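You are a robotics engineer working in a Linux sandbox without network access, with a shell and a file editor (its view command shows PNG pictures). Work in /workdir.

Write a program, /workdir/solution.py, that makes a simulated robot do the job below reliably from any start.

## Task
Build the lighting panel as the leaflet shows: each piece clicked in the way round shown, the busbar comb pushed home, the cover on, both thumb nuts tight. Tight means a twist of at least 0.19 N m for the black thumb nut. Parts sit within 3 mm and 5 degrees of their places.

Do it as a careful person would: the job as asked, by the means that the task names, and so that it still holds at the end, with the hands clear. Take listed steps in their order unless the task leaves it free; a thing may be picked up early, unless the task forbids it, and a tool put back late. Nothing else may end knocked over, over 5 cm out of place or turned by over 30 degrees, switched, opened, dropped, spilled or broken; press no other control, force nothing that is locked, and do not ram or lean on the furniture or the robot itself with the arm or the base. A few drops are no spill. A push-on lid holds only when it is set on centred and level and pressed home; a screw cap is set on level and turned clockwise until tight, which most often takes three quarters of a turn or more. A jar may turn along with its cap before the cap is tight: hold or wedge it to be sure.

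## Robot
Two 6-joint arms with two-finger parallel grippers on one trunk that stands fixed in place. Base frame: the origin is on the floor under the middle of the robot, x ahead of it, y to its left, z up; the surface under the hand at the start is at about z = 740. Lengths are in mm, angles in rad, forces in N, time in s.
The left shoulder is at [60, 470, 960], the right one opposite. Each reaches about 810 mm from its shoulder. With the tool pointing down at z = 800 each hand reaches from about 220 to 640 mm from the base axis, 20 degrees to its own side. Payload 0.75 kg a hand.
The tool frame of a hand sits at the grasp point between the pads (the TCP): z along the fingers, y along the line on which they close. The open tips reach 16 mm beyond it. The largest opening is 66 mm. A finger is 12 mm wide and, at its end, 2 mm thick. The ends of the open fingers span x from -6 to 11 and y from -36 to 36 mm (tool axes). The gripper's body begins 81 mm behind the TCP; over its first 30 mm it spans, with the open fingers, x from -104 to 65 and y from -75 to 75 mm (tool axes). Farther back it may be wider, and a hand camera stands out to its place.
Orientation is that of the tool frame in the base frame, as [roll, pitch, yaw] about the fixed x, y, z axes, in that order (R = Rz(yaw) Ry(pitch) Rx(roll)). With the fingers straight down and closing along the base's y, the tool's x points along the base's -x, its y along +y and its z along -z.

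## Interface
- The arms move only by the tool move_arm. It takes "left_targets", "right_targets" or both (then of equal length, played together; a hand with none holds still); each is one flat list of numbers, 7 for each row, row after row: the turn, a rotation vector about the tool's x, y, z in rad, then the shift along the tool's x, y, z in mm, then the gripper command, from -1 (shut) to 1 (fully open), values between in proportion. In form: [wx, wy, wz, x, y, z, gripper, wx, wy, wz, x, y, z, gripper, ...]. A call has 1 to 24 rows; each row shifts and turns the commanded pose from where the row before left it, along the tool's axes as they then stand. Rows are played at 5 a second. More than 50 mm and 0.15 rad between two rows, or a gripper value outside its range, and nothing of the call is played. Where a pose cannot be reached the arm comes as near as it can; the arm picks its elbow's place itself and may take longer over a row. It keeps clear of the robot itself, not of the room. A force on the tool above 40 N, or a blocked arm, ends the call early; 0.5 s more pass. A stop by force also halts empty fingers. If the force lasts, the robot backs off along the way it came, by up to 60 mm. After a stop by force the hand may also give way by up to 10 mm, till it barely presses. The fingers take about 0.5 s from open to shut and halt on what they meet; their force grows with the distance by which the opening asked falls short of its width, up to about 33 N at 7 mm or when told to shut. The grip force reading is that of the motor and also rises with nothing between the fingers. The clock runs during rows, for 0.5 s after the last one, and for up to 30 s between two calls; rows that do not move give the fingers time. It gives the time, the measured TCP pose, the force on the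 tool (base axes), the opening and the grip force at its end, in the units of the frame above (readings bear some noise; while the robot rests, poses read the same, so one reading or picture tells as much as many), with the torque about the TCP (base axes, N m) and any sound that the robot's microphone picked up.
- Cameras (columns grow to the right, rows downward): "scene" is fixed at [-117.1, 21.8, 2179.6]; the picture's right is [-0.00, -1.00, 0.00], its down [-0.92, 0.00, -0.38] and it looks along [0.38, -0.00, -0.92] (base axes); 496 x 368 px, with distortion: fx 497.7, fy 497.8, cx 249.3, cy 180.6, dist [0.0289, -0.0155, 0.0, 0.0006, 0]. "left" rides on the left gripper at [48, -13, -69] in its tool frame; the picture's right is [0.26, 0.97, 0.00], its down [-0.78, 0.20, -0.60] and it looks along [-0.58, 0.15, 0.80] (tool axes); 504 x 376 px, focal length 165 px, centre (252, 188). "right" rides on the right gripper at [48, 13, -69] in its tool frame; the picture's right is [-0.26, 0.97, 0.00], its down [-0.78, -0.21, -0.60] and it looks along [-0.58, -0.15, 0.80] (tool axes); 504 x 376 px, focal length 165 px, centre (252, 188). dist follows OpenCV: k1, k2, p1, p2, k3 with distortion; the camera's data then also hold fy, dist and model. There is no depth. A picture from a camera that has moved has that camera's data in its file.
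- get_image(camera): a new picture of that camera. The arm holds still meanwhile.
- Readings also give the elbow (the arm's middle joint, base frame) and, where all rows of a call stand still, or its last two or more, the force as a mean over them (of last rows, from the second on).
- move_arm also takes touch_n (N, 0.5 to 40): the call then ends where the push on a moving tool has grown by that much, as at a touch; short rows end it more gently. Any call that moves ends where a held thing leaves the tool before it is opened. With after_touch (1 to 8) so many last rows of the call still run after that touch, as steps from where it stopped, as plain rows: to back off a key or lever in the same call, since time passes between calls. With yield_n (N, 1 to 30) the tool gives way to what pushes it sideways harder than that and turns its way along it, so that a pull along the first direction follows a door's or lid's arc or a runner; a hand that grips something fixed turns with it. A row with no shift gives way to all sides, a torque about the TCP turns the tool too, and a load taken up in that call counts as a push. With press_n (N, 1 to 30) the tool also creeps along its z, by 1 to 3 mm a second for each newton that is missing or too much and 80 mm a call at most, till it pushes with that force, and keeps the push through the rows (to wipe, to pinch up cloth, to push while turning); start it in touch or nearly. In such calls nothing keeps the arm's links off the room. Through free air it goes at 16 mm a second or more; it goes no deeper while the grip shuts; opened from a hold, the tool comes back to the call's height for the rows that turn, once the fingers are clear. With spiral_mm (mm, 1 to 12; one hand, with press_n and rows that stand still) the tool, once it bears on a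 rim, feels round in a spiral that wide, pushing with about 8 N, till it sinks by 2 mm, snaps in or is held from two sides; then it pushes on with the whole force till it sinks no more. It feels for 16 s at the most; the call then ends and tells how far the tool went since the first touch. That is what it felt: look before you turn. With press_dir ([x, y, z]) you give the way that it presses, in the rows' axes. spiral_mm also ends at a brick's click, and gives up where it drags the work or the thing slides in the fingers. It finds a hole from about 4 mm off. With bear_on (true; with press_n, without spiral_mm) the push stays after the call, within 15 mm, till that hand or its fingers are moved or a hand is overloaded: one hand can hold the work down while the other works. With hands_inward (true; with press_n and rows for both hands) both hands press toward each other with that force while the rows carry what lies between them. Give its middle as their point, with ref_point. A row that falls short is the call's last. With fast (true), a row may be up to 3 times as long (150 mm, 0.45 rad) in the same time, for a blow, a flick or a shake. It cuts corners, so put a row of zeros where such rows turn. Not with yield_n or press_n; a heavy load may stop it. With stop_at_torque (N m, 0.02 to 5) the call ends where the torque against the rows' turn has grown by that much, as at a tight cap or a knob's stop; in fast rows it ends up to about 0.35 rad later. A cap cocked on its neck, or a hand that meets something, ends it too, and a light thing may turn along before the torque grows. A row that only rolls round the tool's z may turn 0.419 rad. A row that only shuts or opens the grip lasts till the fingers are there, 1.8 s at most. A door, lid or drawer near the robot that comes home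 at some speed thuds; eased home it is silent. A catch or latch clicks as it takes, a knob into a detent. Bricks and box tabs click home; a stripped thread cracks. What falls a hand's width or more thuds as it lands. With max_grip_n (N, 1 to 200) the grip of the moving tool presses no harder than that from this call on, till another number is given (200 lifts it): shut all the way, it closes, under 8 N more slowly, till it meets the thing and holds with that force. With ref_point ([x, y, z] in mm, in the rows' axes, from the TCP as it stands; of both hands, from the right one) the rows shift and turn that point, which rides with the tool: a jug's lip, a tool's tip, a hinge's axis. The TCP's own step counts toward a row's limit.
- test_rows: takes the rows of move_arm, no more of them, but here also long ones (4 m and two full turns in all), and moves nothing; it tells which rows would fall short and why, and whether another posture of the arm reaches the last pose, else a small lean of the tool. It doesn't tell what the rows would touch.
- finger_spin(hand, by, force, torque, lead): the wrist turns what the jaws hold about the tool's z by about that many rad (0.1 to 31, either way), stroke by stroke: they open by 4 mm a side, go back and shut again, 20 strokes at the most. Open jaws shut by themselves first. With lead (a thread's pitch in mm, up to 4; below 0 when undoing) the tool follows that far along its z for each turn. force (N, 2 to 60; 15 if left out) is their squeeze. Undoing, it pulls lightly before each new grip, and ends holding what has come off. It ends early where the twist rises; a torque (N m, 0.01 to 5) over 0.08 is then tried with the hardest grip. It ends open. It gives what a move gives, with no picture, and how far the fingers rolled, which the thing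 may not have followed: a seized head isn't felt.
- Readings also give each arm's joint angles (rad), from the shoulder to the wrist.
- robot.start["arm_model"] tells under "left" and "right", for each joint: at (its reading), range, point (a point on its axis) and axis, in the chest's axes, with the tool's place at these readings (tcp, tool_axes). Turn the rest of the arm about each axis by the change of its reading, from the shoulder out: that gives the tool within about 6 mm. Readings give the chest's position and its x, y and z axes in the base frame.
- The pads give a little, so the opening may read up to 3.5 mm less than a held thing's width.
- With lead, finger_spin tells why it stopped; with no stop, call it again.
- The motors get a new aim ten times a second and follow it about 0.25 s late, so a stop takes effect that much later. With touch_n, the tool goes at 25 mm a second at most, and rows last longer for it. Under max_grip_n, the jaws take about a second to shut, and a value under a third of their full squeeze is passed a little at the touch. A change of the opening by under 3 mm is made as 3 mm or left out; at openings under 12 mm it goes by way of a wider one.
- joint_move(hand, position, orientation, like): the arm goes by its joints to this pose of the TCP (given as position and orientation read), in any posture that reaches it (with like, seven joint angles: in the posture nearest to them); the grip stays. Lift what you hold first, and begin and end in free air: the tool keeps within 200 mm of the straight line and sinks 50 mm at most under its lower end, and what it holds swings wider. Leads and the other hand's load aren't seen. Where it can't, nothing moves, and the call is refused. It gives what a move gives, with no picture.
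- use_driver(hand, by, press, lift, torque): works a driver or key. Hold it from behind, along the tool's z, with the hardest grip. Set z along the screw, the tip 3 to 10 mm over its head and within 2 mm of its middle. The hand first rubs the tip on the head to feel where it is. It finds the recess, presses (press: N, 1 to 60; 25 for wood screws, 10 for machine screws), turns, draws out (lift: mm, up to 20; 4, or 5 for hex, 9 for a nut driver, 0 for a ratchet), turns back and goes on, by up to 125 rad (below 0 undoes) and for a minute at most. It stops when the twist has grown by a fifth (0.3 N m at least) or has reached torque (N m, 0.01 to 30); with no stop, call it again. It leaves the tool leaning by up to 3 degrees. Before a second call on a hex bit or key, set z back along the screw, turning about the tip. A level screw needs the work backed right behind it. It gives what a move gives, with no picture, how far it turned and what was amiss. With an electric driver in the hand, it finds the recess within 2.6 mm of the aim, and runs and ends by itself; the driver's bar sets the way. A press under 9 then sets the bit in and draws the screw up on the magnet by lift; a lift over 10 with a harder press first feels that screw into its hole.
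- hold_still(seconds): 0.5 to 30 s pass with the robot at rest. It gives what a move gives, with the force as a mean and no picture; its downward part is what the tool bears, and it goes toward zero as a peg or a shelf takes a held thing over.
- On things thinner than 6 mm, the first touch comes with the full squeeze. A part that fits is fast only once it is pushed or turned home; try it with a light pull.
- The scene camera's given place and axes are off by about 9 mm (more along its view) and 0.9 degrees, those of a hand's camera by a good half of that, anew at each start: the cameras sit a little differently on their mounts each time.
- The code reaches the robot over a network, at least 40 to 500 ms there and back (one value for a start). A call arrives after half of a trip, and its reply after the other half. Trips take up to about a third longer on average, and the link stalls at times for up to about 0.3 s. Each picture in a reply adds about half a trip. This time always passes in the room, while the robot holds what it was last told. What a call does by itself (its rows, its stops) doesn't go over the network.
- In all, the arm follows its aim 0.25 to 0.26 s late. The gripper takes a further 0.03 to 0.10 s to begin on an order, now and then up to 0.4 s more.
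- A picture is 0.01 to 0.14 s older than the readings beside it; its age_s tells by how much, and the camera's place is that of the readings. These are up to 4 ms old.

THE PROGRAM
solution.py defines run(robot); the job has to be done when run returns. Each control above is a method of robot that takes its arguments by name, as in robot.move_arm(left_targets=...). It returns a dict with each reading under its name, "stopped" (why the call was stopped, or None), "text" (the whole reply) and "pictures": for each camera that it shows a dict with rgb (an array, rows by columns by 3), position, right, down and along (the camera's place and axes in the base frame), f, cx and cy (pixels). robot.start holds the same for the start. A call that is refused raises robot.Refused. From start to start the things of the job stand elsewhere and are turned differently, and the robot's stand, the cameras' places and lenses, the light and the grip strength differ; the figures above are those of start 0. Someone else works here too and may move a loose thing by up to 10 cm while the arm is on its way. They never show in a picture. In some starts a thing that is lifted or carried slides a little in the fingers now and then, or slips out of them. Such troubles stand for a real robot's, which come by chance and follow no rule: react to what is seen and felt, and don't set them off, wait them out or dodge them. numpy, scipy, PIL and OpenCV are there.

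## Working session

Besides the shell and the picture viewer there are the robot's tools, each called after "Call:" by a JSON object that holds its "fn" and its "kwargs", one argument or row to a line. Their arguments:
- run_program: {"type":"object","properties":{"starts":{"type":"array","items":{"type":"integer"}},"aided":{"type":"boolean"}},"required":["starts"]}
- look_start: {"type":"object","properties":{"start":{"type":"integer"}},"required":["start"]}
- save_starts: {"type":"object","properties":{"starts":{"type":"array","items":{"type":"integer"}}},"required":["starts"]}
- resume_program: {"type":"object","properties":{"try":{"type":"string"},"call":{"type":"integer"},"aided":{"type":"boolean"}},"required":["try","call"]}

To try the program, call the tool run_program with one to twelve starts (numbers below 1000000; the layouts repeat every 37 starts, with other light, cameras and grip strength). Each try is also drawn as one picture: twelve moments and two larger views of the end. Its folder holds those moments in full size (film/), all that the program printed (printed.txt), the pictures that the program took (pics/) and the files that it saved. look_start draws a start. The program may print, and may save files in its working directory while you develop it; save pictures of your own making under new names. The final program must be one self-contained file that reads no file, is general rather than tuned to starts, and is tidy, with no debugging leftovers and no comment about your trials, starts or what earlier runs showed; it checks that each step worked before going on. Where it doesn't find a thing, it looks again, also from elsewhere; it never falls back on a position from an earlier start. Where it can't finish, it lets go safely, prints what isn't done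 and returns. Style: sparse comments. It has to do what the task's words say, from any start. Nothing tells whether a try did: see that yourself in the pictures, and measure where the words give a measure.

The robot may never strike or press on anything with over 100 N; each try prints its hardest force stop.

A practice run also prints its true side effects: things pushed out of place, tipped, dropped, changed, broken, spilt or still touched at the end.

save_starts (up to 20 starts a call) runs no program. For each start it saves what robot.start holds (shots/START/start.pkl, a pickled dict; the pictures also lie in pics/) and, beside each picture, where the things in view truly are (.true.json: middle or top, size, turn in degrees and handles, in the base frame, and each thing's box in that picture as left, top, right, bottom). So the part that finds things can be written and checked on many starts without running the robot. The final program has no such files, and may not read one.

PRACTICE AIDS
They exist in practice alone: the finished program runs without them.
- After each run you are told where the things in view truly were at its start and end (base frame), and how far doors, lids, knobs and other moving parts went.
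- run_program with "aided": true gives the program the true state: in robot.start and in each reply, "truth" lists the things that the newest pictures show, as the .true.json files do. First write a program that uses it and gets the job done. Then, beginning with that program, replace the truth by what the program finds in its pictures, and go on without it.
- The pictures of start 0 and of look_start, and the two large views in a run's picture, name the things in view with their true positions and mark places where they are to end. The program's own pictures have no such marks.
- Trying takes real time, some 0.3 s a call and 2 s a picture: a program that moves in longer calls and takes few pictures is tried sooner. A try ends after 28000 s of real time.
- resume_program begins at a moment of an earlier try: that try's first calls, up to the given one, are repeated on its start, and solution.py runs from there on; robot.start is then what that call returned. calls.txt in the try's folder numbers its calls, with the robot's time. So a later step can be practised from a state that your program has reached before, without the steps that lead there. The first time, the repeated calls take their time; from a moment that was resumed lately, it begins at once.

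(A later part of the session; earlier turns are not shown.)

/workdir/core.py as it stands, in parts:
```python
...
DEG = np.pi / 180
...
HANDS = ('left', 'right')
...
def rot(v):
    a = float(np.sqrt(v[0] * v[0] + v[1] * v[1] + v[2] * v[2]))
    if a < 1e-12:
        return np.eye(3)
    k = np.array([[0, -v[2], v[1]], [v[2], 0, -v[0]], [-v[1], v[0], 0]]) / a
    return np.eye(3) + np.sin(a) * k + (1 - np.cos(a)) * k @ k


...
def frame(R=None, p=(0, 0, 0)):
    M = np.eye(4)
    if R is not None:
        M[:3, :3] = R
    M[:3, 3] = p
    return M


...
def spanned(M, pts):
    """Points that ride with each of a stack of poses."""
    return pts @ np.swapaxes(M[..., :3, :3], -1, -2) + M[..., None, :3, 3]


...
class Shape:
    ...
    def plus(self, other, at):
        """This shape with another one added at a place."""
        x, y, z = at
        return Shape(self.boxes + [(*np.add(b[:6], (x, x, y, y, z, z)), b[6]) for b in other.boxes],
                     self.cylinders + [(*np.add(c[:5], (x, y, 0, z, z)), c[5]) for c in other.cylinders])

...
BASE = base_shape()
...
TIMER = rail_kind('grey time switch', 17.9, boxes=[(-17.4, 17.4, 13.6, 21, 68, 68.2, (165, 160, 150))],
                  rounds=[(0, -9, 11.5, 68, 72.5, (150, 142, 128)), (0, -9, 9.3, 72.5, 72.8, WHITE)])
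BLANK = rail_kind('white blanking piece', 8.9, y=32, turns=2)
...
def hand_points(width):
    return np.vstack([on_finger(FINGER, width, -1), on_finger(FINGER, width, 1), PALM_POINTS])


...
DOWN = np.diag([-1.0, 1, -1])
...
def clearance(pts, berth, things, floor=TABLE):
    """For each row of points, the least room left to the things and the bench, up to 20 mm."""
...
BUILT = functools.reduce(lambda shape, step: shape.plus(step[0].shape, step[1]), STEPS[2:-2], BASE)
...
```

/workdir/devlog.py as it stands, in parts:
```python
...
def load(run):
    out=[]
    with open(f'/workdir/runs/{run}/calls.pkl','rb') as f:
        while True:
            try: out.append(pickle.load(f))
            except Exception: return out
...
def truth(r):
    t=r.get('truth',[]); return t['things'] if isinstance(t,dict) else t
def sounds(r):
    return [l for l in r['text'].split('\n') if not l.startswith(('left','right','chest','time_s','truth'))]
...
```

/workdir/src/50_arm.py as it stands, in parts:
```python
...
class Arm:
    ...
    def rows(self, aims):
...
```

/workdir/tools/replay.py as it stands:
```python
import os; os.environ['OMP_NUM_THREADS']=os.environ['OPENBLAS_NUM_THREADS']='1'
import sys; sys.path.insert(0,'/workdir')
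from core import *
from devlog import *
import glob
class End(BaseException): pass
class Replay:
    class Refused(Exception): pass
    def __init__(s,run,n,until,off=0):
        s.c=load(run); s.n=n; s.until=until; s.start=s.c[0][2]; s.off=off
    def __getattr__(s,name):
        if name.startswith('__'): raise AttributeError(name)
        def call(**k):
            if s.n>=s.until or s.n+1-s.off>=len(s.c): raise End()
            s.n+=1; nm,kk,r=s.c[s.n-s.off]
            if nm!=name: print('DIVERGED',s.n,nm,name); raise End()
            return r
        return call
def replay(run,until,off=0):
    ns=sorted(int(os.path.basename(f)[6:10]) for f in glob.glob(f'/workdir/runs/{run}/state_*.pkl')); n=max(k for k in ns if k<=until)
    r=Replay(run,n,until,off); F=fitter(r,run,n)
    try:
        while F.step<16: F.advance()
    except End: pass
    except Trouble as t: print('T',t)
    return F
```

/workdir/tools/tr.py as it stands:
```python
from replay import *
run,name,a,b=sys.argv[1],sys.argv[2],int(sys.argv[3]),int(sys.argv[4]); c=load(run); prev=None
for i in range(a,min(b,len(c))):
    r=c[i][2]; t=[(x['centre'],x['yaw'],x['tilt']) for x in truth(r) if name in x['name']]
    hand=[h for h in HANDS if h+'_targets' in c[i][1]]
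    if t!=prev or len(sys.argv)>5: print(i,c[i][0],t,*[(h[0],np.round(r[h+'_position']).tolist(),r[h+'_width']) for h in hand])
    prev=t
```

```bash
cd /workdir/tools && export OMP_NUM_THREADS=1 OPENBLAS_NUM_THREADS=1; for s in 3 6 13 7 10 26 27 35; do python verify.py 051_start$s; done 2>&1 | cut -c1-260; grep -n "step 14 " -A400 ../runs/051_start35/log.txt | grep -v "stroke [0-9]*[1-9] " | cut -c1-130 | tail -75
```

```text
051_start3 1327 calls 2427s {'snap': 12} stops [] ['white panel cover [1.  0.  2.2] yaw 0 tilt 0']
051_start35 1803 calls 4178s {'snap': 12, 'pop': 1} stops [] ['white panel cover [0.  0.  2.2] yaw 0 tilt 0', 'black thumb nut [0.4 0.  3.5] yaw 0 tilt 0']
051_start6 1381 calls 2829s {'snap': 12} stops [] ['white panel cover [ 0.  -1.   2.2] yaw 0 tilt 0']
051_start13 1367 calls 2613s {'snap': 12} stops [] ['white panel cover [-1.   0.   2.2] yaw 0 tilt 0']
051_start7 1234 calls 2406s {'snap': 12} stops [] ['white panel cover [0.  0.  2.2] yaw 0 tilt 0']
051_start10 1363 calls 2312s {'snap': 12} stops [] ['white panel cover [0.  0.  2.2] yaw 0 tilt 0']
051_start26 1274 calls 2110s {'snap': 12} stops [] ['white panel cover [0.  0.  2.2] yaw 0 tilt 0']
051_start27 1263 calls 2040s {'snap': 12} stops [] ['white panel cover [0.  0.  2.2] yaw 0 tilt 0']
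051_start35 1803 calls 4178s {'snap': 12, 'pop': 1} stops [] ['white panel cover [0.  0.  2.2] yaw 0 tilt 0', 'black thumb nut [0.4 0.  3.5] yaw 0 tilt 0']
439-   held 0.63 0.65 0.63 [-0.1 -0.   0.2 -0.   0.  -0. ] 24.8 inf
440-  setR takeL fitL 260 cost 4.16 call 1286 tilt 4.82 room 38.87
441-   held 0.65 0.67 0.65 [ 0.1 -0.  -0.   0.   0.  -0. ] 24.8 inf
442-   down 3 [-0.7  0.5 -1.1  0.1  0.1 -0. ] [ 1.6 -0.3  8.6]
443-  takeL fitL 153 cost 0.71 call 1294 tilt 0.0 room 33.46
444-   look 0.63 [637.2   0.8   0.7   1. ] [-0.8 -1.2 -0.3 -0.   0.  -0.1] inf
445-   near 15 [-0.8  0.  -0.5 -0.1  0.1 -0.1] [0. 0. 0. 0. 0. 0.]
446-   in width 23.8 25.6
447-   held 0.62 0.68 0.68 [ 0.7  0.7 -1.1 -1.4  1.4  0. ] 23.8 inf
448-  fitL 260 cost 0.21 call 1304 tilt 1.87 room 70.17
449-   held 0.59 0.61 0.59 [-0.   0.1  0.1  0.   0.   0. ] 23.8 inf
450-   panel 0.66 [-0.6  0.6 -0.3 -0.3 -0.   0. ] miss [ 0.7  0.3 37.1 -0.3  0.2 -0.2]
451-   hover [ 0  0 26] [ 0.5 -0.4 26.5 -0.3  0.2 -0.3]
452-   held 0.58 0.6 0.58 [-0. -0. -0.  0.  0. -0.] 23.8 inf
453-   panel 0.65 [-0.5  0.3 -0.2 -0.3 -0.  -0. ] miss [ 0.2 -0.5 26.5 -0.3  0.3 -0.3]
454-   hover [ 0.   0.  17.5] [ 0.6  0.2 17.3 -0.3  0.2 -0.3]
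455-   nudged [-0.   0.6 13.2 -0.3  0.2 -0.4]
456-   bear 1.5 [0.  0.  8.2] [ 1.2  1.8 12.4  0.5 -0.4 -0.1] [ 0.   0.4 13. ]
457-   wriggle [  2.4   0.7  12.6   1.5  -0.3 -22.4]
458-   wriggle [ 0.4  2.2 12.5 -0.5 -0.4 22.7]
459-   wriggle [ 1.9  2.  12.6  0.6 -0.3  0.5]
460-   hover [ 0.   0.  17.5] [ 0.6 -0.6 17.3  0.1  0.1 -0.2]
461-   nudged [-0.  -0.1 12.   1.  -0.5 -0.2]
462-   bear 1.5 [-0.9 -1.   7. ] [-1.1 -0.6  6.6  0.3 -0.1 -0.1] [ 0.5 -0.3  1.5]
463-   bear 1.5 [-0.9 -1.   1.6] [-1.3 -0.2  4.8  0.2 -0.1 -0.1] [-0.4  1.   9.7]
464-   bear 1.5 [-1.3 -0.2 -0.2] [-1.3 -0.1  4.7  0.1 -0.1 -0.1] [-3.5  1.6 10.9]
465-   stroke 0 [ 8.9 14.9  4. ] 24.1 [-0.2  0.3  0.1] [ 0.6 -0.2  0. ]
475-   stroke 10 [ 9.   7.4 11.6] 23.5 [-1.2 -2.3  0.3] [-0.5 -0.1  0. ]
485-   stroke 20 [11.7  6.8  8.6] 23.5 [-1.1 -2.2 -0.4] [-0.6 -0.2  0. ]
495-   stroke 30 [ 8.8 11.3  8.2] 24.5 [-0.5 -1.1 -0.4] [-0.5 -0.   0. ]
505-   stroke 40 [6.9 7.2 6.4] 23.1 [-0.4 -0.7 -0.4] [-0.5 -0.1  0. ]
510-   placed 0.5 0.49 0.5 [538.1   0.7   0.5   1. ] [-1.2 -0.4  0.3 -0.3  0.7 -0. ]
511- == step 15 black thumb nut call 1597 view 95 cpu 555
512-  takeR setR takeR fitR 174 cost 8.17 call 1597 tilt 40.0 room 6.45
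513-   look 0.72 [472.4   0.8   0.7   1. ] [ 0.1  0.1  0.3 -0.   0.   0.5] inf
514-   near 15 [-0.8  0.3 -0.2 -0.4  0.3 -0. ] [0. 0. 0. 0. 0. 0.]
515-   in width 24.8 25.6
516-   held 0.61 0.61 0.61 [ 0.6  0.2  0.7 -0.  -0.  -0. ] 24.8 inf
517-  setR takeR fitR 260 cost 6.21 call 1608 tilt 39.57 room 92.24
518-   held 0.59 0.6 0.59 [ 0.  -0.1 -0.  -0.   0.  -0. ] 24.8 inf
519-   down 1 [ 0.3  0.4  2.   0.  -0.1 -0.2] [-6.5 -1.9  5.7]
520-  takeR fitR 157 cost 2.51 call 1617 tilt 5.0 room 89.84
521-   look 0.68 [583.8   0.7   0.7   1. ] [-1.2  0.   0.3  0.1  0.   0.3] inf
522-   near 15 [-0.8 -0.6 -0.1 -0.1  0.   0. ] [0. 0. 0. 0. 0. 0.]
523-   in width 24.1 25.6
524-   held 0.66 0.69 0.66 [-0.  -0.2  0.4  0.   0.   0. ] 24.1 inf
525-  fitR 260 cost 2.0 call 1626 tilt 5.18 room 19.83
526-   held 0.66 0.69 0.66 [-0.   0.  -0.1  0.   0.  -0. ] 24.1 inf
527-   panel 0.66 [ 1.   0.7 -0.   0.1 -0.1  0. ] miss [ 2.5 -1.5 34.8 -0.4 -0.3 -0.1]
528-   hover [ 0  0 26] [ 0.6 -0.1 26.5 -0.5 -0.4 -0.1]
529-   held 0.64 0.66 0.64 [ 0. -0.  0.  0. -0. -0.] 24.1 inf
530-   panel 0.65 [ 1.   0.5 -0.3  0.  -0.   0. ] miss [ 0.4 -0.  26.7 -0.4 -0.4 -0. ]
531-   hover [ 0.   0.  17.5] [-0.5  0.2 17.9 -0.1  0.2 -0. ]
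532-   nudged [-1.1  0.3 14.5  0.1  0.4  0.5]
533-   bear 1.5 [0.  0.  9.5] [-1.1  0.6 13.8  0.2  0.4  0.2] [-1.4 -2.5  7.9]
534-   wriggle [  1.9  -1.6   5.4  -2.2  -0.5 -22.4]
535-   bear 1.5 [ 1.9 -1.6  0.4] [ 5.8  0.3  4.1 -0.1 -0.4 -0.4] [-4.1 -6.1  9.1]
536-   stroke 0 [ 6.   7.6 12.6] 19.7 [-1.6 -2.8  2.5] [-0.4 -0.6 -0. ]
541-  trouble at call 1664
542-Setback: the nut did not get tight.
543-  takeR fitR 146 cost 2.67 call 1664 tilt 4.67 room 23.73
544-   look 0.69 [589.    0.8   0.6   1. ] [-2.1  4.2  3.3 -2.2  2.1 -0. ] inf
545-   near 15 [-0.4  0.   0.3 -0.3  0.1  0.2] [0. 0. 0. 0. 0. 0.]
546-   in width 24.8 25.6
547-  trouble at call 1670
548-Setback: the black thumb nut slipped.
549-   forget black thumb nut [424.2  -4.3 835.2]
550-  takeL fitL 156 cost 2.75 call 1679 tilt 5.0 room 20.54
551-   look 0.67 [719.8   0.8   0.7   1. ] [-0.2  1.  -2.5  3.4  0.5 -0. ] inf
552-   near 15 [-0.4 -0.5  0.7 -0.2 -0.1  0.2] [0. 0. 0. 0. 0. 0.]
553-   in width 23.1 25.6
554-   stroke 0 [12.  15.1 11.9] 24.8 [ 0.1 -0.7  1.3] [-0.2 -0.3  0. ]
564-   stroke 10 [ 8.6 10.7 10.8] 23.1 [ 1.4  0.9 -0.1] [-0.1 -0.2  0. ]
569-   placed 0.65 0.66 0.65 [768.    0.8   0.7   1. ] [ 0.5 -0.2  2.9 -0.   0.5 -0.1]
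570-step 16 call 1803 cpu 568 wall 2268 MB 600
```

```bash
cd /workdir/tools && export OMP_NUM_THREADS=1 OPENBLAS_NUM_THREADS=1; sed -n '536,541p;554,569p' ../runs/051_start35/log.txt; cat > /tmp/n35.py <<'E'
from replay import *
c=load('051_start35')
for i in list(range(1636,1692))+list(range(1780,1803)):
    nm,k,r=c[i]; t=[(x['centre'],x['yaw'],x['tilt']) for x in truth(r) if 'nut' in x['name'] and x['centre'][1]<100]
    h=[h for h in HANDS if h+'_targets' in k]
    if h: h=h[0]; print(i,t,h[0],np.round(r[h+'_position']).tolist(),r[h+'_width'],'roll %.2f'%np.reshape(k[h+'_targets'],(-1,7))[:,2].sum(),sounds(r) or '')
E
cp /tmp/n35.py n35.py; python n35.py | cut -c1-120
```

```text
   stroke 0 [ 6.   7.6 12.6] 19.7 [-1.6 -2.8  2.5] [-0.4 -0.6 -0. ]
   stroke 1 [ 9.4 11.4 10.7] 22.1 [-4.3 -0.6 -1.6] [-0.2 -0.3 -0. ]
   stroke 2 [ 9.4 11.4 10.7] 16.7 [ 5.4 -5.8  0.1] [ 0.3 -0.2 -0. ]
   stroke 3 [ 9.4 11.4 10.7] 18.7 [ 4.5 -3.7 -0.2] [0.4 0.  0. ]
   stroke 4 [ 9.4 11.4 10.7] 18.4 [ 4.5 -4.1 -1. ] [ 0.4 -0.1 -0. ]
  trouble at call 1664
   stroke 0 [12.  15.1 11.9] 24.8 [ 0.1 -0.7  1.3] [-0.2 -0.3  0. ]
   stroke 1 [ 6.6 11.9  8.3] 23.1 [ 0.3 -0.2  0.6] [ 0.  -0.3  0. ]
   stroke 2 [13.7 11.7  8.3] 23.1 [ 0.2 -0.8  1.5] [-0.1 -0.4  0. ]
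   stroke 3 [ 9.2 11.9 10. ] 23.1 [ 0.4 -0.5  0.4] [ 0.  -0.3  0. ]
   stroke 4 [6.9 8.1 6.8] 23.1 [0.9 0.1 1.4] [-0.1 -0.3  0. ]
   stroke 5 [ 8.5  9.3 12.3] 23.1 [ 0.6 -0.2  0.8] [ 0.2 -0.4  0. ]
   stroke 6 [ 6.9 10.3  9.1] 23.1 [0.9 0.  1.3] [ 0.1 -0.4  0. ]
   stroke 7 [ 9.2 11.2 10.2] 23.1 [ 1.1  0.7 -0.5] [ 0.3 -0.6  0.1]
   stroke 8 [7.9 8.1 6.4] 23.1 [1.  0.4 0.8] [ 0.4 -0.7  0.1]
   stroke 9 [ 8.8  7.5 14.6] 23.1 [0.9 0.9 1.6] [ 0.3 -0.5  0. ]
   stroke 10 [ 8.6 10.7 10.8] 23.1 [ 1.4  0.9 -0.1] [-0.1 -0.2  0. ]
   stroke 11 [ 8.   8.2 11.3] 23.1 [1.  0.7 1. ] [-0.1 -0.2  0. ]
   stroke 12 [ 8.5 12.3 25.7] 23.1 [0.9 1.5 0.2] [ 0.6 -0.7  0.1]
   stroke 13 [10.7 14.2 36.1] 23.1 [ 0.9  1.2 -1.9] [-0.2 -0.8  0.1]
   stroke 14 [11.3 11.5 62.3] 23.1 [ 0.7  1.6 -0.6] [ 0.9 -0.1  0. ]
   placed 0.65 0.66 0.65 [768.    0.8   0.7   1. ] [ 0.5 -0.2  2.9 -0.   0.5 -0.1]
1636 [([425.0, -4.0, 808.0], 177.0, 0)] r [428.0, -16.0, 822.0] 22.4 roll -0.40 
1637 [([425.0, -4.0, 808.0], 177.0, 0)] r [428.0, -17.0, 822.0] 21.8 roll 0.01 
1638 [([425.0, -4.0, 808.0], 177.0, 0)] r [429.0, -16.0, 822.0] 33.7 roll 0.00 
1639 [([425.0, -4.0, 808.0], 177.0, 0)] r [429.0, -17.0, 821.0] 33.7 roll -0.47 
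1640 [([425.0, -4.0, 808.0], 172.0, 0)] r [430.0, -17.0, 821.0] 21.8 roll 0.00 
1641 [([425.0, -4.0, 808.0], 149.0, 0)] r [429.0, -19.0, 821.0] 20.4 roll 0.32 
1642 [([425.0, -4.0, 808.0], 130.0, 0)] r [426.0, -19.0, 822.0] 19.7 roll 0.32 
1643 [([425.0, -4.0, 808.0], 131.0, 0)] r [427.0, -17.0, 822.0] 33.7 roll 0.00 
1644 [([425.0, -4.0, 808.0], 131.0, 0)] r [428.0, -17.0, 822.0] 33.7 roll -0.64 
1645 [([425.0, -4.0, 808.0], 131.0, 0)] r [428.0, -17.0, 819.0] 33.7 roll 0.00 
1646 [([425.0, -4.0, 808.0], 125.0, 0)] r [430.0, -17.0, 818.0] 22.1 roll 0.00 
1647 [([425.0, -4.0, 808.0], 109.0, 0)] r [428.0, -18.0, 818.0] 21.8 roll 0.32 
1648 [([425.0, -4.0, 808.0], 91.0, 0)] r [426.0, -18.0, 818.0] 21.8 roll 0.32 
1649 [([425.0, -4.0, 808.0], 74.0, 0)] r [424.0, -17.0, 818.0] 22.1 roll 0.31 
1650 [([425.0, -4.0, 808.0], 74.0, 0)] r [425.0, -16.0, 818.0] 34.0 roll 0.00 
1651 [([425.0, -4.0, 808.0], 74.0, 0)] r [426.0, -16.0, 818.0] 34.0 roll -0.95 
1652 [([425.0, -4.0, 808.0], 74.0, 0)] r [427.0, -16.0, 819.0] 34.0 roll 0.00 
1653 [([425.0, -4.0, 808.0], 73.0, 0)] r [434.0, -22.0, 819.0] 16.7 roll 0.00 
1654 [([425.0, -4.0, 808.0], 73.0, 0)] r [433.0, -22.0, 819.0] 33.7 roll 0.00 
1655 [([425.0, -4.0, 808.0], 73.0, 0)] r [432.0, -19.0, 819.0] 33.7 roll 0.00 
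1656 [([425.0, -4.0, 808.0], 73.0, 0)] r [430.0, -17.0, 819.0] 33.7 roll 0.00 
1657 [([425.0, -4.0, 808.0], 74.0, 0)] r [433.0, -20.0, 819.0] 18.7 roll 0.00 
1658 [([425.0, -4.0, 808.0], 74.0, 0)] r [428.0, -17.0, 816.0] 33.7 roll 0.00 
1659 [([425.0, -4.0, 808.0], 74.0, 0)] r [428.0, -17.0, 816.0] 33.7 roll 0.00 
1660 [([425.0, -4.0, 808.0], 74.0, 0)] r [428.0, -17.0, 817.0] 33.7 roll 0.00 
1661 [([425.0, -4.0, 808.0], 73.0, 0)] r [433.0, -20.0, 818.0] 18.4 roll 0.00 
1662 [([425.0, -4.0, 808.0], 73.0, 0)] r [433.0, -20.0, 818.0] 18.4 roll 0.01 
1663 [([425.0, -4.0, 808.0], 73.0, 0)] r [432.0, -20.0, 818.0] 34.3 roll 0.00 
1664 [([425.0, -4.0, 808.0], 73.0, 0)] r [430.0, -24.0, 856.0] 34.3 roll 0.00 
1665 [([425.0, -4.0, 808.0], 73.0, 0)] r [427.0, -20.0, 861.0] 66.0 roll 0.72 
1667 [([425.0, -4.0, 808.0], 73.0, 0)] r [426.0, -15.0, 837.0] 40.1 roll 0.00 
1668 [([425.0, -4.0, 808.0], 73.0, 0)] r [426.0, -12.0, 822.0] 40.1 roll 0.00 
1669 [([425.0, -4.0, 808.0], 72.0, 0)] r [427.0, -12.0, 822.0] 24.8 roll 0.00 
1670 [([425.0, -4.0, 808.0], 68.0, 0)] r [427.0, -15.0, 847.0] 0.0 roll 0.00 ['stopped in row 7 (right hand): the held t
1671 [([425.0, -4.0, 808.0], 68.0, 0)] r [428.0, -14.0, 847.0] 0.0 roll 0.00 
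1672 [([425.0, -4.0, 808.0], 68.0, 0)] r [425.0, -17.0, 865.0] 0.0 roll 0.00 
1674 [([425.0, -4.0, 808.0], 68.0, 0)] r [410.0, -11.0, 876.0] 0.0 roll -1.84 
1676 [([425.0, -4.0, 808.0], 68.0, 0)] r [410.0, -10.0, 876.0] 0.0 roll 0.00 
1678 [([425.0, -4.0, 808.0], 68.0, 0)] r [435.0, -24.0, 878.0] 0.0 roll 0.53 
1680 [([425.0, -4.0, 808.0], 68.0, 0)] r [55.0, -233.0, 1111.0] 0.0 roll 1.02 
1681 [([425.0, -4.0, 808.0], 68.0, 0)] l [423.0, -7.0, 870.0] 66.0 roll -0.04 
1683 [([425.0, -4.0, 808.0], 68.0, 0)] l [424.0, -8.0, 840.0] 40.1 roll -0.00 
1684 [([425.0, -4.0, 808.0], 68.0, 0)] l [424.0, -8.0, 836.0] 40.1 roll 0.00 
1685 [([425.0, -4.0, 808.0], 68.0, 0)] l [423.0, -9.0, 823.0] 40.1 roll 0.00 
1686 [([425.0, -4.0, 808.0], 69.0, 0)] l [423.0, -9.0, 822.0] 23.1 roll 0.00 
1687 [([425.0, -4.0, 808.0], 68.0, 0)] l [423.0, -9.0, 822.0] 23.1 roll -0.00 
1688 [([425.0, -4.0, 808.0], 69.0, 0)] l [424.0, -9.0, 822.0] 34.0 roll 0.00 
1689 [([425.0, -4.0, 808.0], 69.0, 0)] l [424.0, -10.0, 824.0] 34.0 roll -0.47 
1690 [([425.0, -4.0, 808.0], 69.0, 0)] l [423.0, -10.0, 820.0] 34.0 roll 0.00 
1691 [([425.0, -4.0, 808.0], 69.0, 0)] l [423.0, -10.0, 820.0] 24.8 roll 0.00 
1780 [([425.0, -4.0, 806.0], -175.0, 0)] l [419.0, -10.0, 818.0] 34.0 roll 0.00 
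1781 [([425.0, -4.0, 806.0], -172.0, 0)] l [422.0, -7.0, 818.0] 23.1 roll 0.00 
1782 [([425.0, -4.0, 806.0], -176.0, 0)] l [422.0, -7.0, 818.0] 23.1 roll 0.07 
1783 [([425.0, -4.0, 806.0], 165.0, 0)] l [423.0, -7.0, 817.0] 23.1 roll 0.32 
1784 [([425.0, -4.0, 806.0], 147.0, 0)] l [424.0, -7.0, 817.0] 23.1 roll 0.32 
1785 [([425.0, -4.0, 806.0], 135.0, 0)] l [424.0, -7.0, 817.0] 23.1 roll 0.21 
1786 [([425.0, -4.0, 806.0], 135.0, 0)] l [427.0, -9.0, 818.0] 33.0 roll 0.00 
1787 [([425.0, -4.0, 806.0], -175.0, 0)] l [431.0, -8.0, 818.0] 38.1 roll -0.95 
1788 [([425.0, -4.0, 806.0], -173.0, 0)] l [431.0, -9.0, 817.0] 38.1 roll -0.02 
1789 [([425.0, -4.0, 806.0], -173.0, 0)] l [429.0, -9.0, 818.0] 35.7 roll 0.00 ['heard: pop']
1790 [([425.0, -4.0, 806.0], -173.0, 0)] l [429.0, -9.0, 819.0] 35.4 roll 0.00 
1791 [([425.0, -4.0, 806.0], -173.0, 0)] l [429.0, -9.0, 819.0] 35.4 roll 0.00 
1792 [([425.0, -4.0, 806.0], -173.0, 0)] l [429.0, -9.0, 819.0] 35.4 roll 0.00 
1793 [([425.0, -4.0, 807.0], -168.0, 0)] l [421.0, -8.0, 818.0] 23.1 roll 0.00 
1794 [([425.0, -4.0, 806.0], -172.0, 0)] l [422.0, -8.0, 818.0] 23.1 roll 0.07 
1795 [([425.0, -4.0, 806.0], 169.0, 0)] l [422.0, -7.0, 818.0] 23.1 roll 0.32 
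1796 [([425.0, -4.0, 806.0], 151.0, 0)] l [423.0, -7.0, 818.0] 23.1 roll 0.32 
1797 [([425.0, -4.0, 806.0], 135.0, 0)] l [424.0, -7.0, 818.0] 23.1 roll 0.30 
1798 [([425.0, -4.0, 806.0], 135.0, 0)] l [424.0, -7.0, 818.0] 23.1 roll -0.04 
1799 [([425.0, -4.0, 806.0], 135.0, 0)] l [424.0, -10.0, 819.0] 33.7 roll 0.00 
1800 [([425.0, -4.0, 806.0], 135.0, 0)] l [422.0, -6.0, 860.0] 34.0 roll 0.00 
```

```bash
cd /workdir/tools && export OMP_NUM_THREADS=1 OPENBLAS_NUM_THREADS=1; cat > n35.py <<'E'
from replay import *
c=load('051_start35')
for i in list(range(1745,1800)):
    nm,k,r=c[i]; t=[(x['centre'][2],x['yaw']) for x in truth(r) if 'nut' in x['name'] and x['centre'][1]<100]+[(x['centre'],x['yaw'],x['tilt']) for x in truth(r) if 'blank' in x['name']]
    h='left'; R=Rotation.from_euler('xyz',r[h+'_orientation']).as_matrix(); rows=np.reshape(k[h+'_targets'],(-1,7))
    print(i,*t,np.round(r[h+'_position']).astype(int),'yaw %.0f'%(np.arctan2(R[1,1],R[0,1])/DEG),np.round(R[:2,2]/DEG).astype(int),r[h+'_width'],'roll %.2f'%rows[:,2].sum(),np.round(R@rows[:,3:6].sum(0)).astype(int),np.round(r[h+'_ft_force']).astype(int),r[h+'_torque'][2])
E
python n35.py | cut -c1-150 | sed 's/\.0//g'
```

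```text
1745 (807, -6) ([425, 26, 779], 90, 0) [425  -9 820] yaw -28 [  0 -10] 33.3 roll 00 [0 0 0] [ 0  0 -1] 06
1746 (807, -6) ([425, 26, 779], 90, 0) [422  -9 821] yaw 24 [ 0 -9] 34.3 roll -0.94 [0 0 0] [0 1 0] -0.14
1747 (807, -5) ([425, 26, 779], 90, 0) [423  -8 821] yaw 24 [ 0 -9] 23.8 roll 00 [0 0 0] [-1  2  0] -07
1748 (807, -18) ([425, 26, 779], 90, 0) [423  -8 820] yaw 7 [ 0 -9] 23.1 roll 0.32 [0 0 0] [ 4 -3  2] 06
1749 (807, -35) ([425, 26, 779], 90, 0) [424  -8 820] yaw -11 [ 0 -9] 23.1 roll 0.32 [0 0 0] [ 2 -1  1] 03
1750 (807, -51) ([425, 26, 779], 90, 0) [424  -8 820] yaw -28 [ 0 -9] 23.1 roll 0.30 [0 0 0] [ 1 -1 -1] 09
1751 (807, -51) ([425, 26, 779], 90, 0) [425  -9 820] yaw -28 [  0 -10] 33.7 roll 00 [0 0 0] [ 6 -9  3] 03
1752 (807, -51) ([425, 26, 779], 90, 0) [425  -9 820] yaw 24 [  1 -10] 34.3 roll -0.94 [0 0 0] [ 3 -4  0] -0.25
1753 (807, -51) ([425, 26, 779], 90, 0) [422  -8 824] yaw 26 [-1 -8] 34.3 roll -02 [0 0 0] [-6  8  1] -07
1754 (807, -51) ([425, 26, 779], 90, 0) [422 -10 820] yaw 26 [ 0 -9] 34 roll 00 [ 2  3 -6] [ 3 -5  4] 03
1755 (807, -51) ([425, 26, 779], 90, 0) [423  -9 820] yaw 26 [ 0 -9] 24.1 roll 00 [0 0 0] [ 5 -7  5] -01
1756 (807, -63) ([425, 26, 779], 90, 0) [423  -8 819] yaw 8 [ 0 -9] 23.5 roll 0.32 [0 0 0] [-2  2  2] 0.1
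1757 (807, -80) ([425, 26, 779], 90, 0) [424  -8 819] yaw -10 [ 0 -9] 23.1 roll 0.32 [0 0 0] [ 5 -6  6] 07
1758 (807, -97) ([425, 26, 779], 90, 0) [425  -8 819] yaw -28 [ 0 -9] 23.1 roll 0.32 [0 0 0] [ 3 -3  3] 0.1
1759 (807, -97) ([425, 26, 779], 90, 0) [426  -9 820] yaw -28 [ 0 -9] 33 roll 00 [0 0 0] [ 0 -1  0] 05
1760 (807, -97) ([425, 26, 779], 90, 0) [424  -9 820] yaw 24 [ 0 -9] 34.3 roll -0.94 [0 0 0] [-3  3  0] -0.16
1761 (807, -96) ([425, 26, 779], 90, 0) [423  -9 821] yaw 24 [ 0 -9] 24.1 roll 00 [0 0 0] [ 2 -2  3] -06
1762 (807, -108) ([425, 26, 779], 90, 0) [423  -8 820] yaw 7 [ 0 -9] 23.5 roll 0.32 [0 0 0] [-4  6  0] 0.1
1763 (807, -126) ([425, 26, 779], 90, 0) [424  -8 820] yaw -11 [ 0 -9] 23.1 roll 0.32 [0 0 0] [ 4 -4  5] 04
1764 (807, -141) ([425, 26, 779], 90, 0) [424  -8 820] yaw -28 [ 0 -9] 23.1 roll 0.30 [0 0 0] [ 5 -5  5] 06
1765 (807, -141) ([425, 26, 779], 90, 0) [426  -9 820] yaw -28 [ 0 -9] 33.3 roll 00 [0 0 0] [0 0 0] 01
1766 (807, -141) ([425, 26, 779], 90, 0) [426  -9 820] yaw 24 [ 0 -9] 34.3 roll -0.94 [0 0 0] [ 3 -3  0] -0.34
1767 (807, -141) ([425, 26, 779], 90, 0) [426  -9 820] yaw 25 [ 0 -9] 34.3 roll 00 [-4 -1  4] [  9 -10   0] -0.25
1768 (807, -141) ([425, 26, 779], 90, 0) [426  -9 820] yaw 25 [ 0 -9] 34.7 roll 00 [-1  0 -1] [ 13 -13   0] -0.34
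1769 (807, -141) ([425, 26, 779], 90, 0) [425  -9 820] yaw 25 [  0 -10] 34.7 roll 00 [-1  0 -1] [ 12 -14   0] -0.34
1770 (807, -141) ([425, 26, 779], 90, 0) [425  -9 820] yaw 25 [  1 -10] 34.7 roll 00 [-1  0 -1] [ 13 -15   0] -0.35
1771 (807, -135) ([425, 26, 779], 90, 0) [423  -8 819] yaw 25 [ 0 -9] 23.5 roll 00 [0 0 0] [ 10 -10   1] -07
1772 (807, -151) ([425, 26, 779], 90, 0) [423  -8 819] yaw 7 [ 0 -9] 23.1 roll 0.32 [0 0 0] [ 11 -12   1] 08
1773 (807, -167) ([425, 26, 779], 90, 0) [423  -7 819] yaw -10 [ 0 -9] 23.1 roll 0.32 [0 0 0] [ 3 -1  0] 0.12
1774 (806, 176) ([425, 26, 779], 90, 0) [424  -7 819] yaw -28 [ 0 -9] 23.1 roll 0.31 [0 0 0] [ 9 -9  0] 0.21
1775 (806, 176) ([425, 26, 779], 90, 0) [423  -9 820] yaw -28 [  0 -10] 33 roll 00 [0 0 0] [  8 -10   0] 03
1776 (806, -175) ([425, 26, 779], 90, 0) [419  -9 820] yaw 24 [ 0 -9] 34.3 roll -0.95 [0 0 0] [ 2 -1 -1] -0.28
1777 (806, -175) ([425, 26, 779], 90, 0) [419 -10 818] yaw 24 [ 0 -9] 34 roll 00 [ 6  2 -9] [ 1 -2  4] -05
1778 (806, -175) ([425, 26, 779], 90, 0) [419 -10 818] yaw 24 [ 0 -9] 34 roll 00 [2 1 1] [-1 -1  4] -03
1779 (806, -175) ([425, 26, 779], 90, 0) [419 -10 818] yaw 23 [ 0 -9] 34 roll 00 [2 1 2] [-4  2  1] -08
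1780 (806, -175) ([425, 26, 779], 90, 0) [419 -10 818] yaw 23 [ 0 -9] 34 roll 00 [ 2  1 -2] [-6  3  3] -03
1781 (806, -172) ([425, 26, 779], 90, 0) [422  -7 818] yaw 24 [ 0 -9] 23.1 roll 00 [0 0 0] [-5  4  2] 04
1782 (806, -176) ([425, 26, 779], 90, 0) [422  -7 818] yaw 20 [ 0 -9] 23.1 roll 07 [0 0 0] [-4  2  2] 05
1783 (806, 165) ([425, 26, 779], 90, 0) [423  -7 817] yaw 2 [ 0 -9] 23.1 roll 0.32 [0 0 0] [-2  0  2] 08
1784 (806, 147) ([425, 26, 779], 90, 0) [424  -7 817] yaw -16 [ 0 -9] 23.1 roll 0.32 [0 0 0] [ 5 -8  5] 0.11
1785 (806, 135) ([425, 26, 779], 90, 0) [424  -7 817] yaw -27 [ 0 -9] 23.1 roll 0.21 [0 0 0] [-4  2  0] 0.37
1786 (806, 135) ([425, 26, 779], 90, 0) [427  -9 818] yaw -28 [  0 -10] 33 roll 00 [0 0 0] [  6 -10   2] 05
1787 (806, -175) ([425, 26, 779], 90, 0) [431  -8 818] yaw 24 [  1 -10] 38.1 roll -0.95 [0 0 0] [  8 -10  -2] -0.67
1788 (806, -173) ([425, 26, 779], 90, 0) [431  -9 817] yaw 25 [ 0 -9] 38.1 roll -02 [0 0 0] [ 3 -3 -4] -0.78
1789 (806, -173) ([424, 26, 780], 90, 2) [429  -9 818] yaw 27 [ 0 -8] 35.7 roll 00 [-11  -9   3] [ 5 -1 -4] -0.46
1790 (806, -173) ([424, 26, 780], 90, 2) [429  -9 819] yaw 27 [ 1 -9] 35.4 roll 00 [-5  1  2] [ 19 -19  -1] -0.54
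1791 (806, -173) ([424, 26, 780], 90, 3) [429  -9 819] yaw 27 [ 1 -9] 35.4 roll 00 [-3  0  0] [ 23 -22  -4] -0.63
1792 (806, -173) ([424, 26, 780], 90, 3) [429  -9 819] yaw 27 [ 1 -9] 35.4 roll 00 [-3  0  0] [ 26 -25  -4] -0.73
1793 (807, -168) ([424, 26, 780], 90, 1) [421  -8 818] yaw 28 [ 1 -8] 23.1 roll 00 [0 0 0] [ 14 -15   0] -0.2
1794 (806, -172) ([425, 26, 780], 90, 0) [422  -8 818] yaw 24 [ 0 -8] 23.1 roll 07 [0 0 0] [ 10 -12   1] 0.1
1795 (806, 169) ([425, 26, 780], 91, 0) [422  -7 818] yaw 7 [ 1 -9] 23.1 roll 0.32 [0 0 0] [ 13 -13   0] 0.12
1796 (806, 151) ([425, 26, 780], 91, 0) [423  -7 818] yaw -12 [ 1 -9] 23.1 roll 0.32 [0 0 0] [ 18 -17   1] 08
1797 (806, 135) ([425, 26, 780], 90, 1) [424  -7 818] yaw -28 [ 1 -9] 23.1 roll 0.30 [0 0 0] [ 16 -18   0] 0.6
1798 (806, 135) ([425, 26, 780], 90, 1) [424  -7 818] yaw -28 [ 1 -9] 23.1 roll -04 [19  1  6] [ 2 -3  0] 0.23
1799 (806, 135) ([424, 26, 780], 90, 2) [424 -10 819] yaw -28 [ 1 -9] 33.7 roll 00 [0 0 0] [ 4 -6  0] 04
```

```bash
cd /workdir/tools && export OMP_NUM_THREADS=1 OPENBLAS_NUM_THREADS=1; cat > sweep1.py <<'E'
from replay import *
import glob
things=[(BUILT,np.eye(4))]
for flip in (1,-1):
  for tilt in (-10,-5,0,5,10):
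    R=rot(Y*tilt*DEG)@rot(Z*(0 if flip>0 else np.pi))@DOWN
    out=[]
    for tipz in (5.8,9.8):
      for sw in (0,15,20,24,27,32):
        M=[frame(R@rot(Z*a*DEG),np.array([128.6,0,54+tipz])-R@(Z*15.4)) for a in (-sw,sw)]
        out.append(clearance(spanned(np.array(M),hand_points(34)),0.0,[(BASE.plus(BLANK.shape,(99,0,5.1)).plus(TIMER.shape,(72,0,5.1)),np.eye(4))],-100).min())
    print('x toward modules' if R[0,0]<0 else 'x away          ','top leans toward' if R[0,2]>0 else 'top leans away  ',abs(tilt),np.round(out,1))
for f in sorted(glob.glob('/workdir/runs/05[01]_start*/log.txt')):
    L=open(f).read().split('\n'); s=[]
    for i,l in enumerate(L):
        if 'stroke' in l and 'stroke' not in L[i+1]:
            fit=[x for x in L[:i] if ' fit' in x[:8] or 'take' in x[:8]][-1].split()
            s.append('%s %s t%s r%s n%s %s'%(fit[0],fit[1],fit[-3],fit[-1],l.split()[1],[x[x.index('[')+1:x.index(']')].split() for x in L[i-1:i+1]]))
    print(f[14:25],*s,sep='\n    ')
E
python sweep1.py | sed "s/'//g"
```

```text
x toward modules top leans toward 10 [ 6.4  0.1 -1.6 -1.8 -2.  -3.2  7.4  2.1  0.3 -0.9 -1.7 -1.9]
x toward modules top leans toward 5 [ 7.7  1.4  0.3 -0.2 -1.1 -2.4  8.8  2.9  1.2  0.3  0.2 -0.5]
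x toward modules top leans away   0 [ 9.1  3.3  2.   0.8 -0.1 -1.5  9.9  4.3  2.9  2.2  1.4  0.1]
x toward modules top leans away   5 [10.7  4.8  3.1  1.8  0.9 -0.  11.2  5.7  4.1  2.9  2.1  0.8]
x toward modules top leans away   10 [11.9  6.1  4.5  3.3  2.6  1.7 12.   6.6  5.   4.   3.2  2.3]
x away           top leans toward 10 [ 9.8  4.7  2.6  1.2  0.1 -1.5 11.9  5.8  4.1  3.1  2.7  1.3]
x away           top leans toward 5 [11.8  5.9  3.8  2.4  1.3  0.3 13.4  7.6  6.   4.7  3.7  2.1]
x away           top leans away   0 [13.2  7.4  5.5  4.1  3.3  2.3 14.7  9.1  7.3  6.   5.   3.6]
x away           top leans away   5 [13.2  9.1  7.3  6.1  5.3  4.  14.7 10.4  8.7  7.5  6.6  5.4]
x away           top leans away   10 [13.  10.8  9.2  7.8  6.8  5.3 14.7 11.8 10.2  9.   8.1  6.7]
050_start0/
    fitL 260 t1.64 r85.12 n46 [[27.4, 30.6, 37.8], [37.8, 7.8, 48.1]]
    fitR 260 t0.27 r14.15 n44 [[27.6, 7.8, 42.2], [42.2, 7.6, 34.]]
050_start1/
    fitL 260 t6.89 r71.23 n49 [[28.4, 12.6, 38.6], [-4.4, 36., 49.4]]
    fitR 260 t5.33 r25.55 n48 [[28., 30.9, 37.4], [30.9, 37.4, 40.6]]
050_start13
    fitL 260 t0.82 r94.95 n43 [[29.1, 15.5, 47.4], [47.4, 9.2, 47.9]]
    fitR 260 t5.4 r18.1 n39 [[9.1, 6.5, 12.6], [5.9, 11.6, 12.2]]
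    takeR fitR t5.0 r17.67 n8 [[22., 35.2, 38.1], [35.2, 38.1, 37.5]]
050_start14
    fitL 260 t1.07 r89.78 n44 [[21., 35.2, 44.4], [44.4, 9.8, 48.6]]
    fitR 260 t0.13 r88.92 n43 [[23.9, 6.7, 55.6], [6.7, 55.6, 44.4]]
050_start2/
    fitL 260 t2.51 r69.28 n49 [[22., 27.2, 37.2], [37.2, 12.5, 40.4]]
    fitR 260 t5.13 r21.93 n48 [[32.7, 33.3, 40.5], [33.3, 40.5, 42.3]]
050_start29
    fitL 260 t0.67 r81.52 n43 [[35.8, 34.4, 41.4], [22.8, 16.5, 51.9]]
    fitL 260 t6.59 r24.41 n48 [[24.8, 20.9, 39.], [34.8, -0.4, 112.3]]
050_start3/
050_start6/
051_start10
    fitL 260 t0.44 r95.49 n43 [[30.5, 31.5, 37.3], [37.3, 28.3, 46.2]]
    fitR 260 t0.69 r14.71 n43 [[24.5, 32.4, 37.8], [24.1, 29.6, 39.5]]
051_start13
    fitL 260 t1.84 r90.73 n44 [[31.9, 32.1, 39.1], [32.1, 39.1, 46.7]]
    fitR 260 t5.05 r18.51 n49 [[34.7, 20.2, 39.2], [39.2, 9.4, 38.2]]
051_start26
    fitL 260 t0.23 r83.76 n43 [[20.1, 31., 38.1], [38.1, 2.1, 43.]]
    fitR 260 t0.18 r48.32 n44 [[32., -0.4, 4.], [-0.4, 4., 36.5]]
051_start27
    fitL 260 t1.03 r78.24 n42 [[7.9, 13.5, 14.6], [22.7, 34.7, 41.8]]
    takeL fitL t0.0 r76.38 n2 [[21.1, 26.5, -8.], [-8., 8.2, 40.7]]
    fitR 260 t0.58 r14.43 n43 [[25.8, 15.5, 38.], [38., -0.8, 39.8]]
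051_start3/
    fitL 260 t1.98 r74.49 n42 [[25.7, 30.9, 36.6], [30.9, 36.6, 42.4]]
    fitR 260 t4.27 r18.05 n43 [[34.8, 33.1, 41.], [27.9, 34.6, 50.]]
051_start35
    fitL 260 t1.87 r70.17 n44 [[18.6, 33.9, 52.3], [33.9, 52.3, 44.4]]
    fitR 260 t5.18 r19.83 n4 [[9.4, 11.4, 10.7], [9.4, 11.4, 10.7]]
    takeL fitL t5.0 r20.54 n14 [[10.7, 14.2, 36.1], [11.3, 11.5, 62.3]]
051_start6/
    fitL 260 t2.88 r78.73 n45 [[7.2, 30.7, 36.2], [30.7, 36.2, 43.4]]
    fitR 260 t0.68 r8.72 n43 [[29., 26.7, 40.3], [26.7, 40.3, 42.4]]
051_start7/
    fitL 260 t2.59 r88.22 n46 [[32.2, 32., 40.], [32., 40., 36.9]]
    fitR 260 t0.19 r88.16 n43 [[23.4, 15., 35.8], [2.3, 31.6, 43.3]]
```

```bash
cd /workdir/tools && export OMP_NUM_THREADS=1 OPENBLAS_NUM_THREADS=1; grep -n "step 10 " -A125 ../runs/051_start35/log.txt | grep -v "trouble at" | cut -c1-130 | head -100; python tr.py 051_start35 blank 500 1000 | cut -c1-120 | head -30
```

```text
258: == step 10 white blanking piece call 452 view 57 cpu 93
259-  drag inf call 452
260-   look 0.73 [3332.4    0.8    0.6    1. ] [ 1.5  0.5 -1.   0.1  0.  -0.1] inf
261-   drag True [ 0. 50.  0.] [-0.4 -0.6  4.3 -0.1  0.3 -0.2] [-6.3  4.7  2.3]
262-   dragged [ 0.9 53.1  2.5  0.4  0.5  0.1] [ 6.  -4.3 -3.3]
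263-  takeL setL takeR fitR 6 cost 8.46 call 464 tilt 10.0 room 9.14
264-   look 0.78 [8362.1    0.9    0.8    1. ] [ 0.6 -0.8 -1.3 -0.1  0.  -0.3] inf
265-   near 15 [ 7.4 -3.5 20.6 -0.5 -1.1  0.6] [0. 0. 0. 0. 0. 0.]
266-   in width 58.8 45.0
267-   forget white blanking piece [587.2 196.  748.9]
269-Setback: the fingers missed the white blanking piece.
270-  takeL setL takeR fitR 17 cost 7.57 call 479 tilt 20.0 room 2.17
271-   look 0.79 [6587.4    0.9    0.9    1. ] [ 2.  -0.5 -0.5 -0.  -0.  -0. ] inf
272-   near 15 [-1.7 -0.4 -4.2 -0.7 -1.3 -0.8] [0. 0. 0. 0. 0. 0.]
273-   in width 43.9 45.0
274-   held 0.75 0.75 0.75 [ 0.3 -0.2 -0.7 -0.4  0.4  0.3] 43.9 inf
275-  setL takeR fitR 212 cost 5.83 call 489 tilt 70.51 room 47.26
276-   held 0.61 0.62 0.61 [ 0.8 -0.5 -0.1  0.6  0.8 -0.1] 43.9 inf
277-   down 5 [ 0.9 -1.2 -1.6 -0.5 -0.1  0.1] [-2.2  6.6  4.2]
278-  takeR fitR 36 cost 1.05 call 499 tilt 20.0 room 90.85
279-   forget white blanking piece [ 430.9 -111.2  774. ]
281-Setback: the white blanking piece is not as it was.
282-  takeR fitR 36 cost 1.05 call 548 tilt 20.0 room 91.08
283-   forget white blanking piece [ 430.4 -112.2  774. ]
285-Setback: the white blanking piece is not as it was.
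286-  takeR fitR 54 cost 1.05 call 591 tilt 20.0 room 91.13
287-   forget white blanking piece [ 430.4 -112.   774. ]
289-Setback: the white blanking piece is not as it was.
290-  takeR fitR 54 cost 1.05 call 805 tilt 20.0 room 91.04
291-   forget white blanking piece [ 430.5 -111.9  774. ]
293-Setback: the white blanking piece is not as it was.
294-  takeR fitR 36 cost 1.05 call 827 tilt 20.0 room 90.45
295-   forget white blanking piece [ 429.7 -113.3  774. ]
297-Setback: the white blanking piece is not as it was.
298-  takeR fitR 36 cost 1.05 call 849 tilt 20.0 room 90.36
299-   forget white blanking piece [ 429.6 -113.5  774. ]
301-Setback: the white blanking piece is not as it was.
302-  takeR fitR 36 cost 1.05 call 871 tilt 20.0 room 90.47
303-   forget white blanking piece [ 429.5 -113.4  774. ]
305-Setback: the white blanking piece is not as it was.
306-  takeR fitR 54 cost 1.05 call 916 tilt 20.0 room 91.17
307-   forget white blanking piece [ 430.3 -112.1  774. ]
309-Setback: the white blanking piece is not as it was.
310-  takeR fitR 36 cost 1.05 call 960 tilt 20.0 room 91.16
311-   forget white blanking piece [ 430.3 -112.1  774. ]
313-Setback: the white blanking piece is not as it was.
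314-  takeR fitR 36 cost 1.05 call 1026 tilt 20.0 room 90.87
315-   forget white blanking piece [ 429.8 -112.   774. ]
317-Setback: the white blanking piece is not as it was.
318-  takeR passL fitL 127 cost 5.41 call 1075 tilt 15.76 room 52.01
319-   look 0.32 [1271.8    0.8    0.4    1. ] [ 0.9 -0.8  1.7 -0.1 -0.1 -0.2] inf
320-   near 45 [ 0.  -0.1  0.3  0.3 -0.2  0.1] [0. 0. 0. 0. 0. 0.]
321-   in width 16.7 17.8
322-   wide 6.61 9.41
323-   held 0.19 0.27 0.27 [ 2.1  0.6  6.8  5.1 -7.2  2.6] 16.7 inf
325-Setback: the white blanking piece is not held as was thought.
326-  passL fitL 48 cost 4.95 call 1083 tilt 48.27 room 55.49
327-   wide 5.75 11.51
328-   held 0.24 0.24 0.24 [ 0.2  1.  -0.5 -1.6  0.2 -0.2] 16.7 inf
329-   near 24 [ 0.9  0.7 -0.2  0.1  0.1  0. ] [ 0.1 -0.3  1.   0.  -0.2  0.1]
330-   in width 0.0 45.0
332-Setback: the fingers missed the white blanking piece.
333-   forget white blanking piece [ 356.5 -105.1  794.4]
334-  takeR passL fitL 109 cost 5.46 call 1129 tilt 12.09 room 72.51
335-   forget white blanking piece [359.2 -89.6 772.4]
337-Setback: the white blanking piece is not as it was.
338-  takeR fitR 38 cost 1.06 call 1134 tilt 20.0 room 72.79
339-   look 0.72 [1273.1    0.9    0.7    1. ] [ 0.1  0.2 -0.6  0.  -0.   0. ] inf
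340-   near 21 [-0.1 -0.2  0.3  0.  -0.2  0.1] [0. 0. 0. 0. 0. 0.]
341-   in width 43.9 45.0
342-   wide 3.62 9.15
343-   held 0.22 0.29 0.29 [  2.5   0.1  -1.    0.  -10.8  -0. ] 43.9 inf
345-Setback: the white blanking piece is not held as was thought.
346-  fitR 212 cost 0.91 call 1143 tilt 30.58 room 66.82
347-   held 0.73 0.54 0.73 [ 0.  -3.6 -0.8  0.9 -0.   0.1] 43.9 inf
348-   panel 0.53 [ 0.6  0.1  0.3 -0.1  0.3  0.2] miss [10.7 -0.1 19.1  0.2  1.  -0.1]
349-   hover [ 2.5  0.  10. ] [ 6.2  3.8  8.9 -0.1 -1.6 -1.1]
350-   held 0.82 0.83 0.82 [ 0.2  3.6  1.7  4.1 -0.5  1. ] 43.9 inf
351-   panel 0.54 [ 0.6  0.2 -0.2 -0.2  0.3  0.2] miss [ 0.2  4.4 10.9  0.4  2.7 -0.1]
352-   hover [0.  0.  7.8] [ 0.2  0.1  7.2 -0.4 -0.2 -0. ]
353-   nudged [ 0.4  2.   4.   0.1  0.1 -0.2]
354-   bear 1.5 [ 0.  0. -1.] [ 0.4  1.5 -0.6  0.   0.1 -0.2] [ 1.2 -1.8  5.8]
355-   bear 1.5 [ 0.   0.  -5.6] [ 0.1  1.8 -0.7  0.1  0.2 -0. ] [-0.1 -2.8 10.6]
356-   bear 8 [ 0.   0.5 -0.7] [ 0.2  1.8 -0.8  0.1  0.2 -0. ] [ 1.4 -3.2 12.6]
357-   bear 15 [ 0.   0.5 -0.8] [ 0.4  1.6 -1.8  0.2  0.   0.1] [ 1.3 -1.6 16.5]
358- == step 11 black end stop call 1161 view 69 cpu 534
359-  takeL passR fitR 194 cost 9.14 call 1161 tilt 30.0 room 7.09
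360-   look 0.75 [2132.8    0.8    0.8    1. ] [ 1.7  0.8 -0.9 -0.  -0.  -0.1] inf
361-   near 15 [-1.  -0.3  0.7  0.  -0.2 -0.4] [0. 0. 0. 0. 0. 0.]
362-   in width 29.2 30.2
363-   held 0.62 0.62 0.62 [ 0.2 -0.2  0.2  0.   0.1  0.3] 29.2 inf
364-  passR fitR 73 cost 5.94 call 1171 tilt 57.87 room 60.88
365-   held 0.79 0.79 0.79 [ 0.1 -0.1 -0.1 -0.1  0.1 -0.1] 29.2 inf
366-   near 15 [-0.3  0.4  0.3 -0.1 -0.1  0.1] [ 0.   0.7  0.5 -0.  -0.   0.1]
367-   in width 50.7 51.4
368-   held 0.63 0.63 0.63 [ 0.3 -0.4  0.7  0.3  0.1 -0.3] 50.7 inf
369-  fitR 320 cost 1.09 call 1184 tilt 29.52 room 62.68
370-   held 0.71 0.7 0.71 [-0.   0.1 -0.3  0.4 -0.2  0.1] 50.7 inf
371-   panel 0.51 [ 0.9  0.4  0.2 -0.1  0.2 -0.1] miss [ 6.  -1.6 73.6 -0.1  0.3  0. ]
372-   hover [ 2.5  0.  55. ] [ 3.1 -0.1 54.1 -0.  -0.2  0.3]
500 move_arm [([430.0, -117.0, 774.0], 149.0, 0)] ('l', [45.0, 221.0, 1114.0], 57.8)
```

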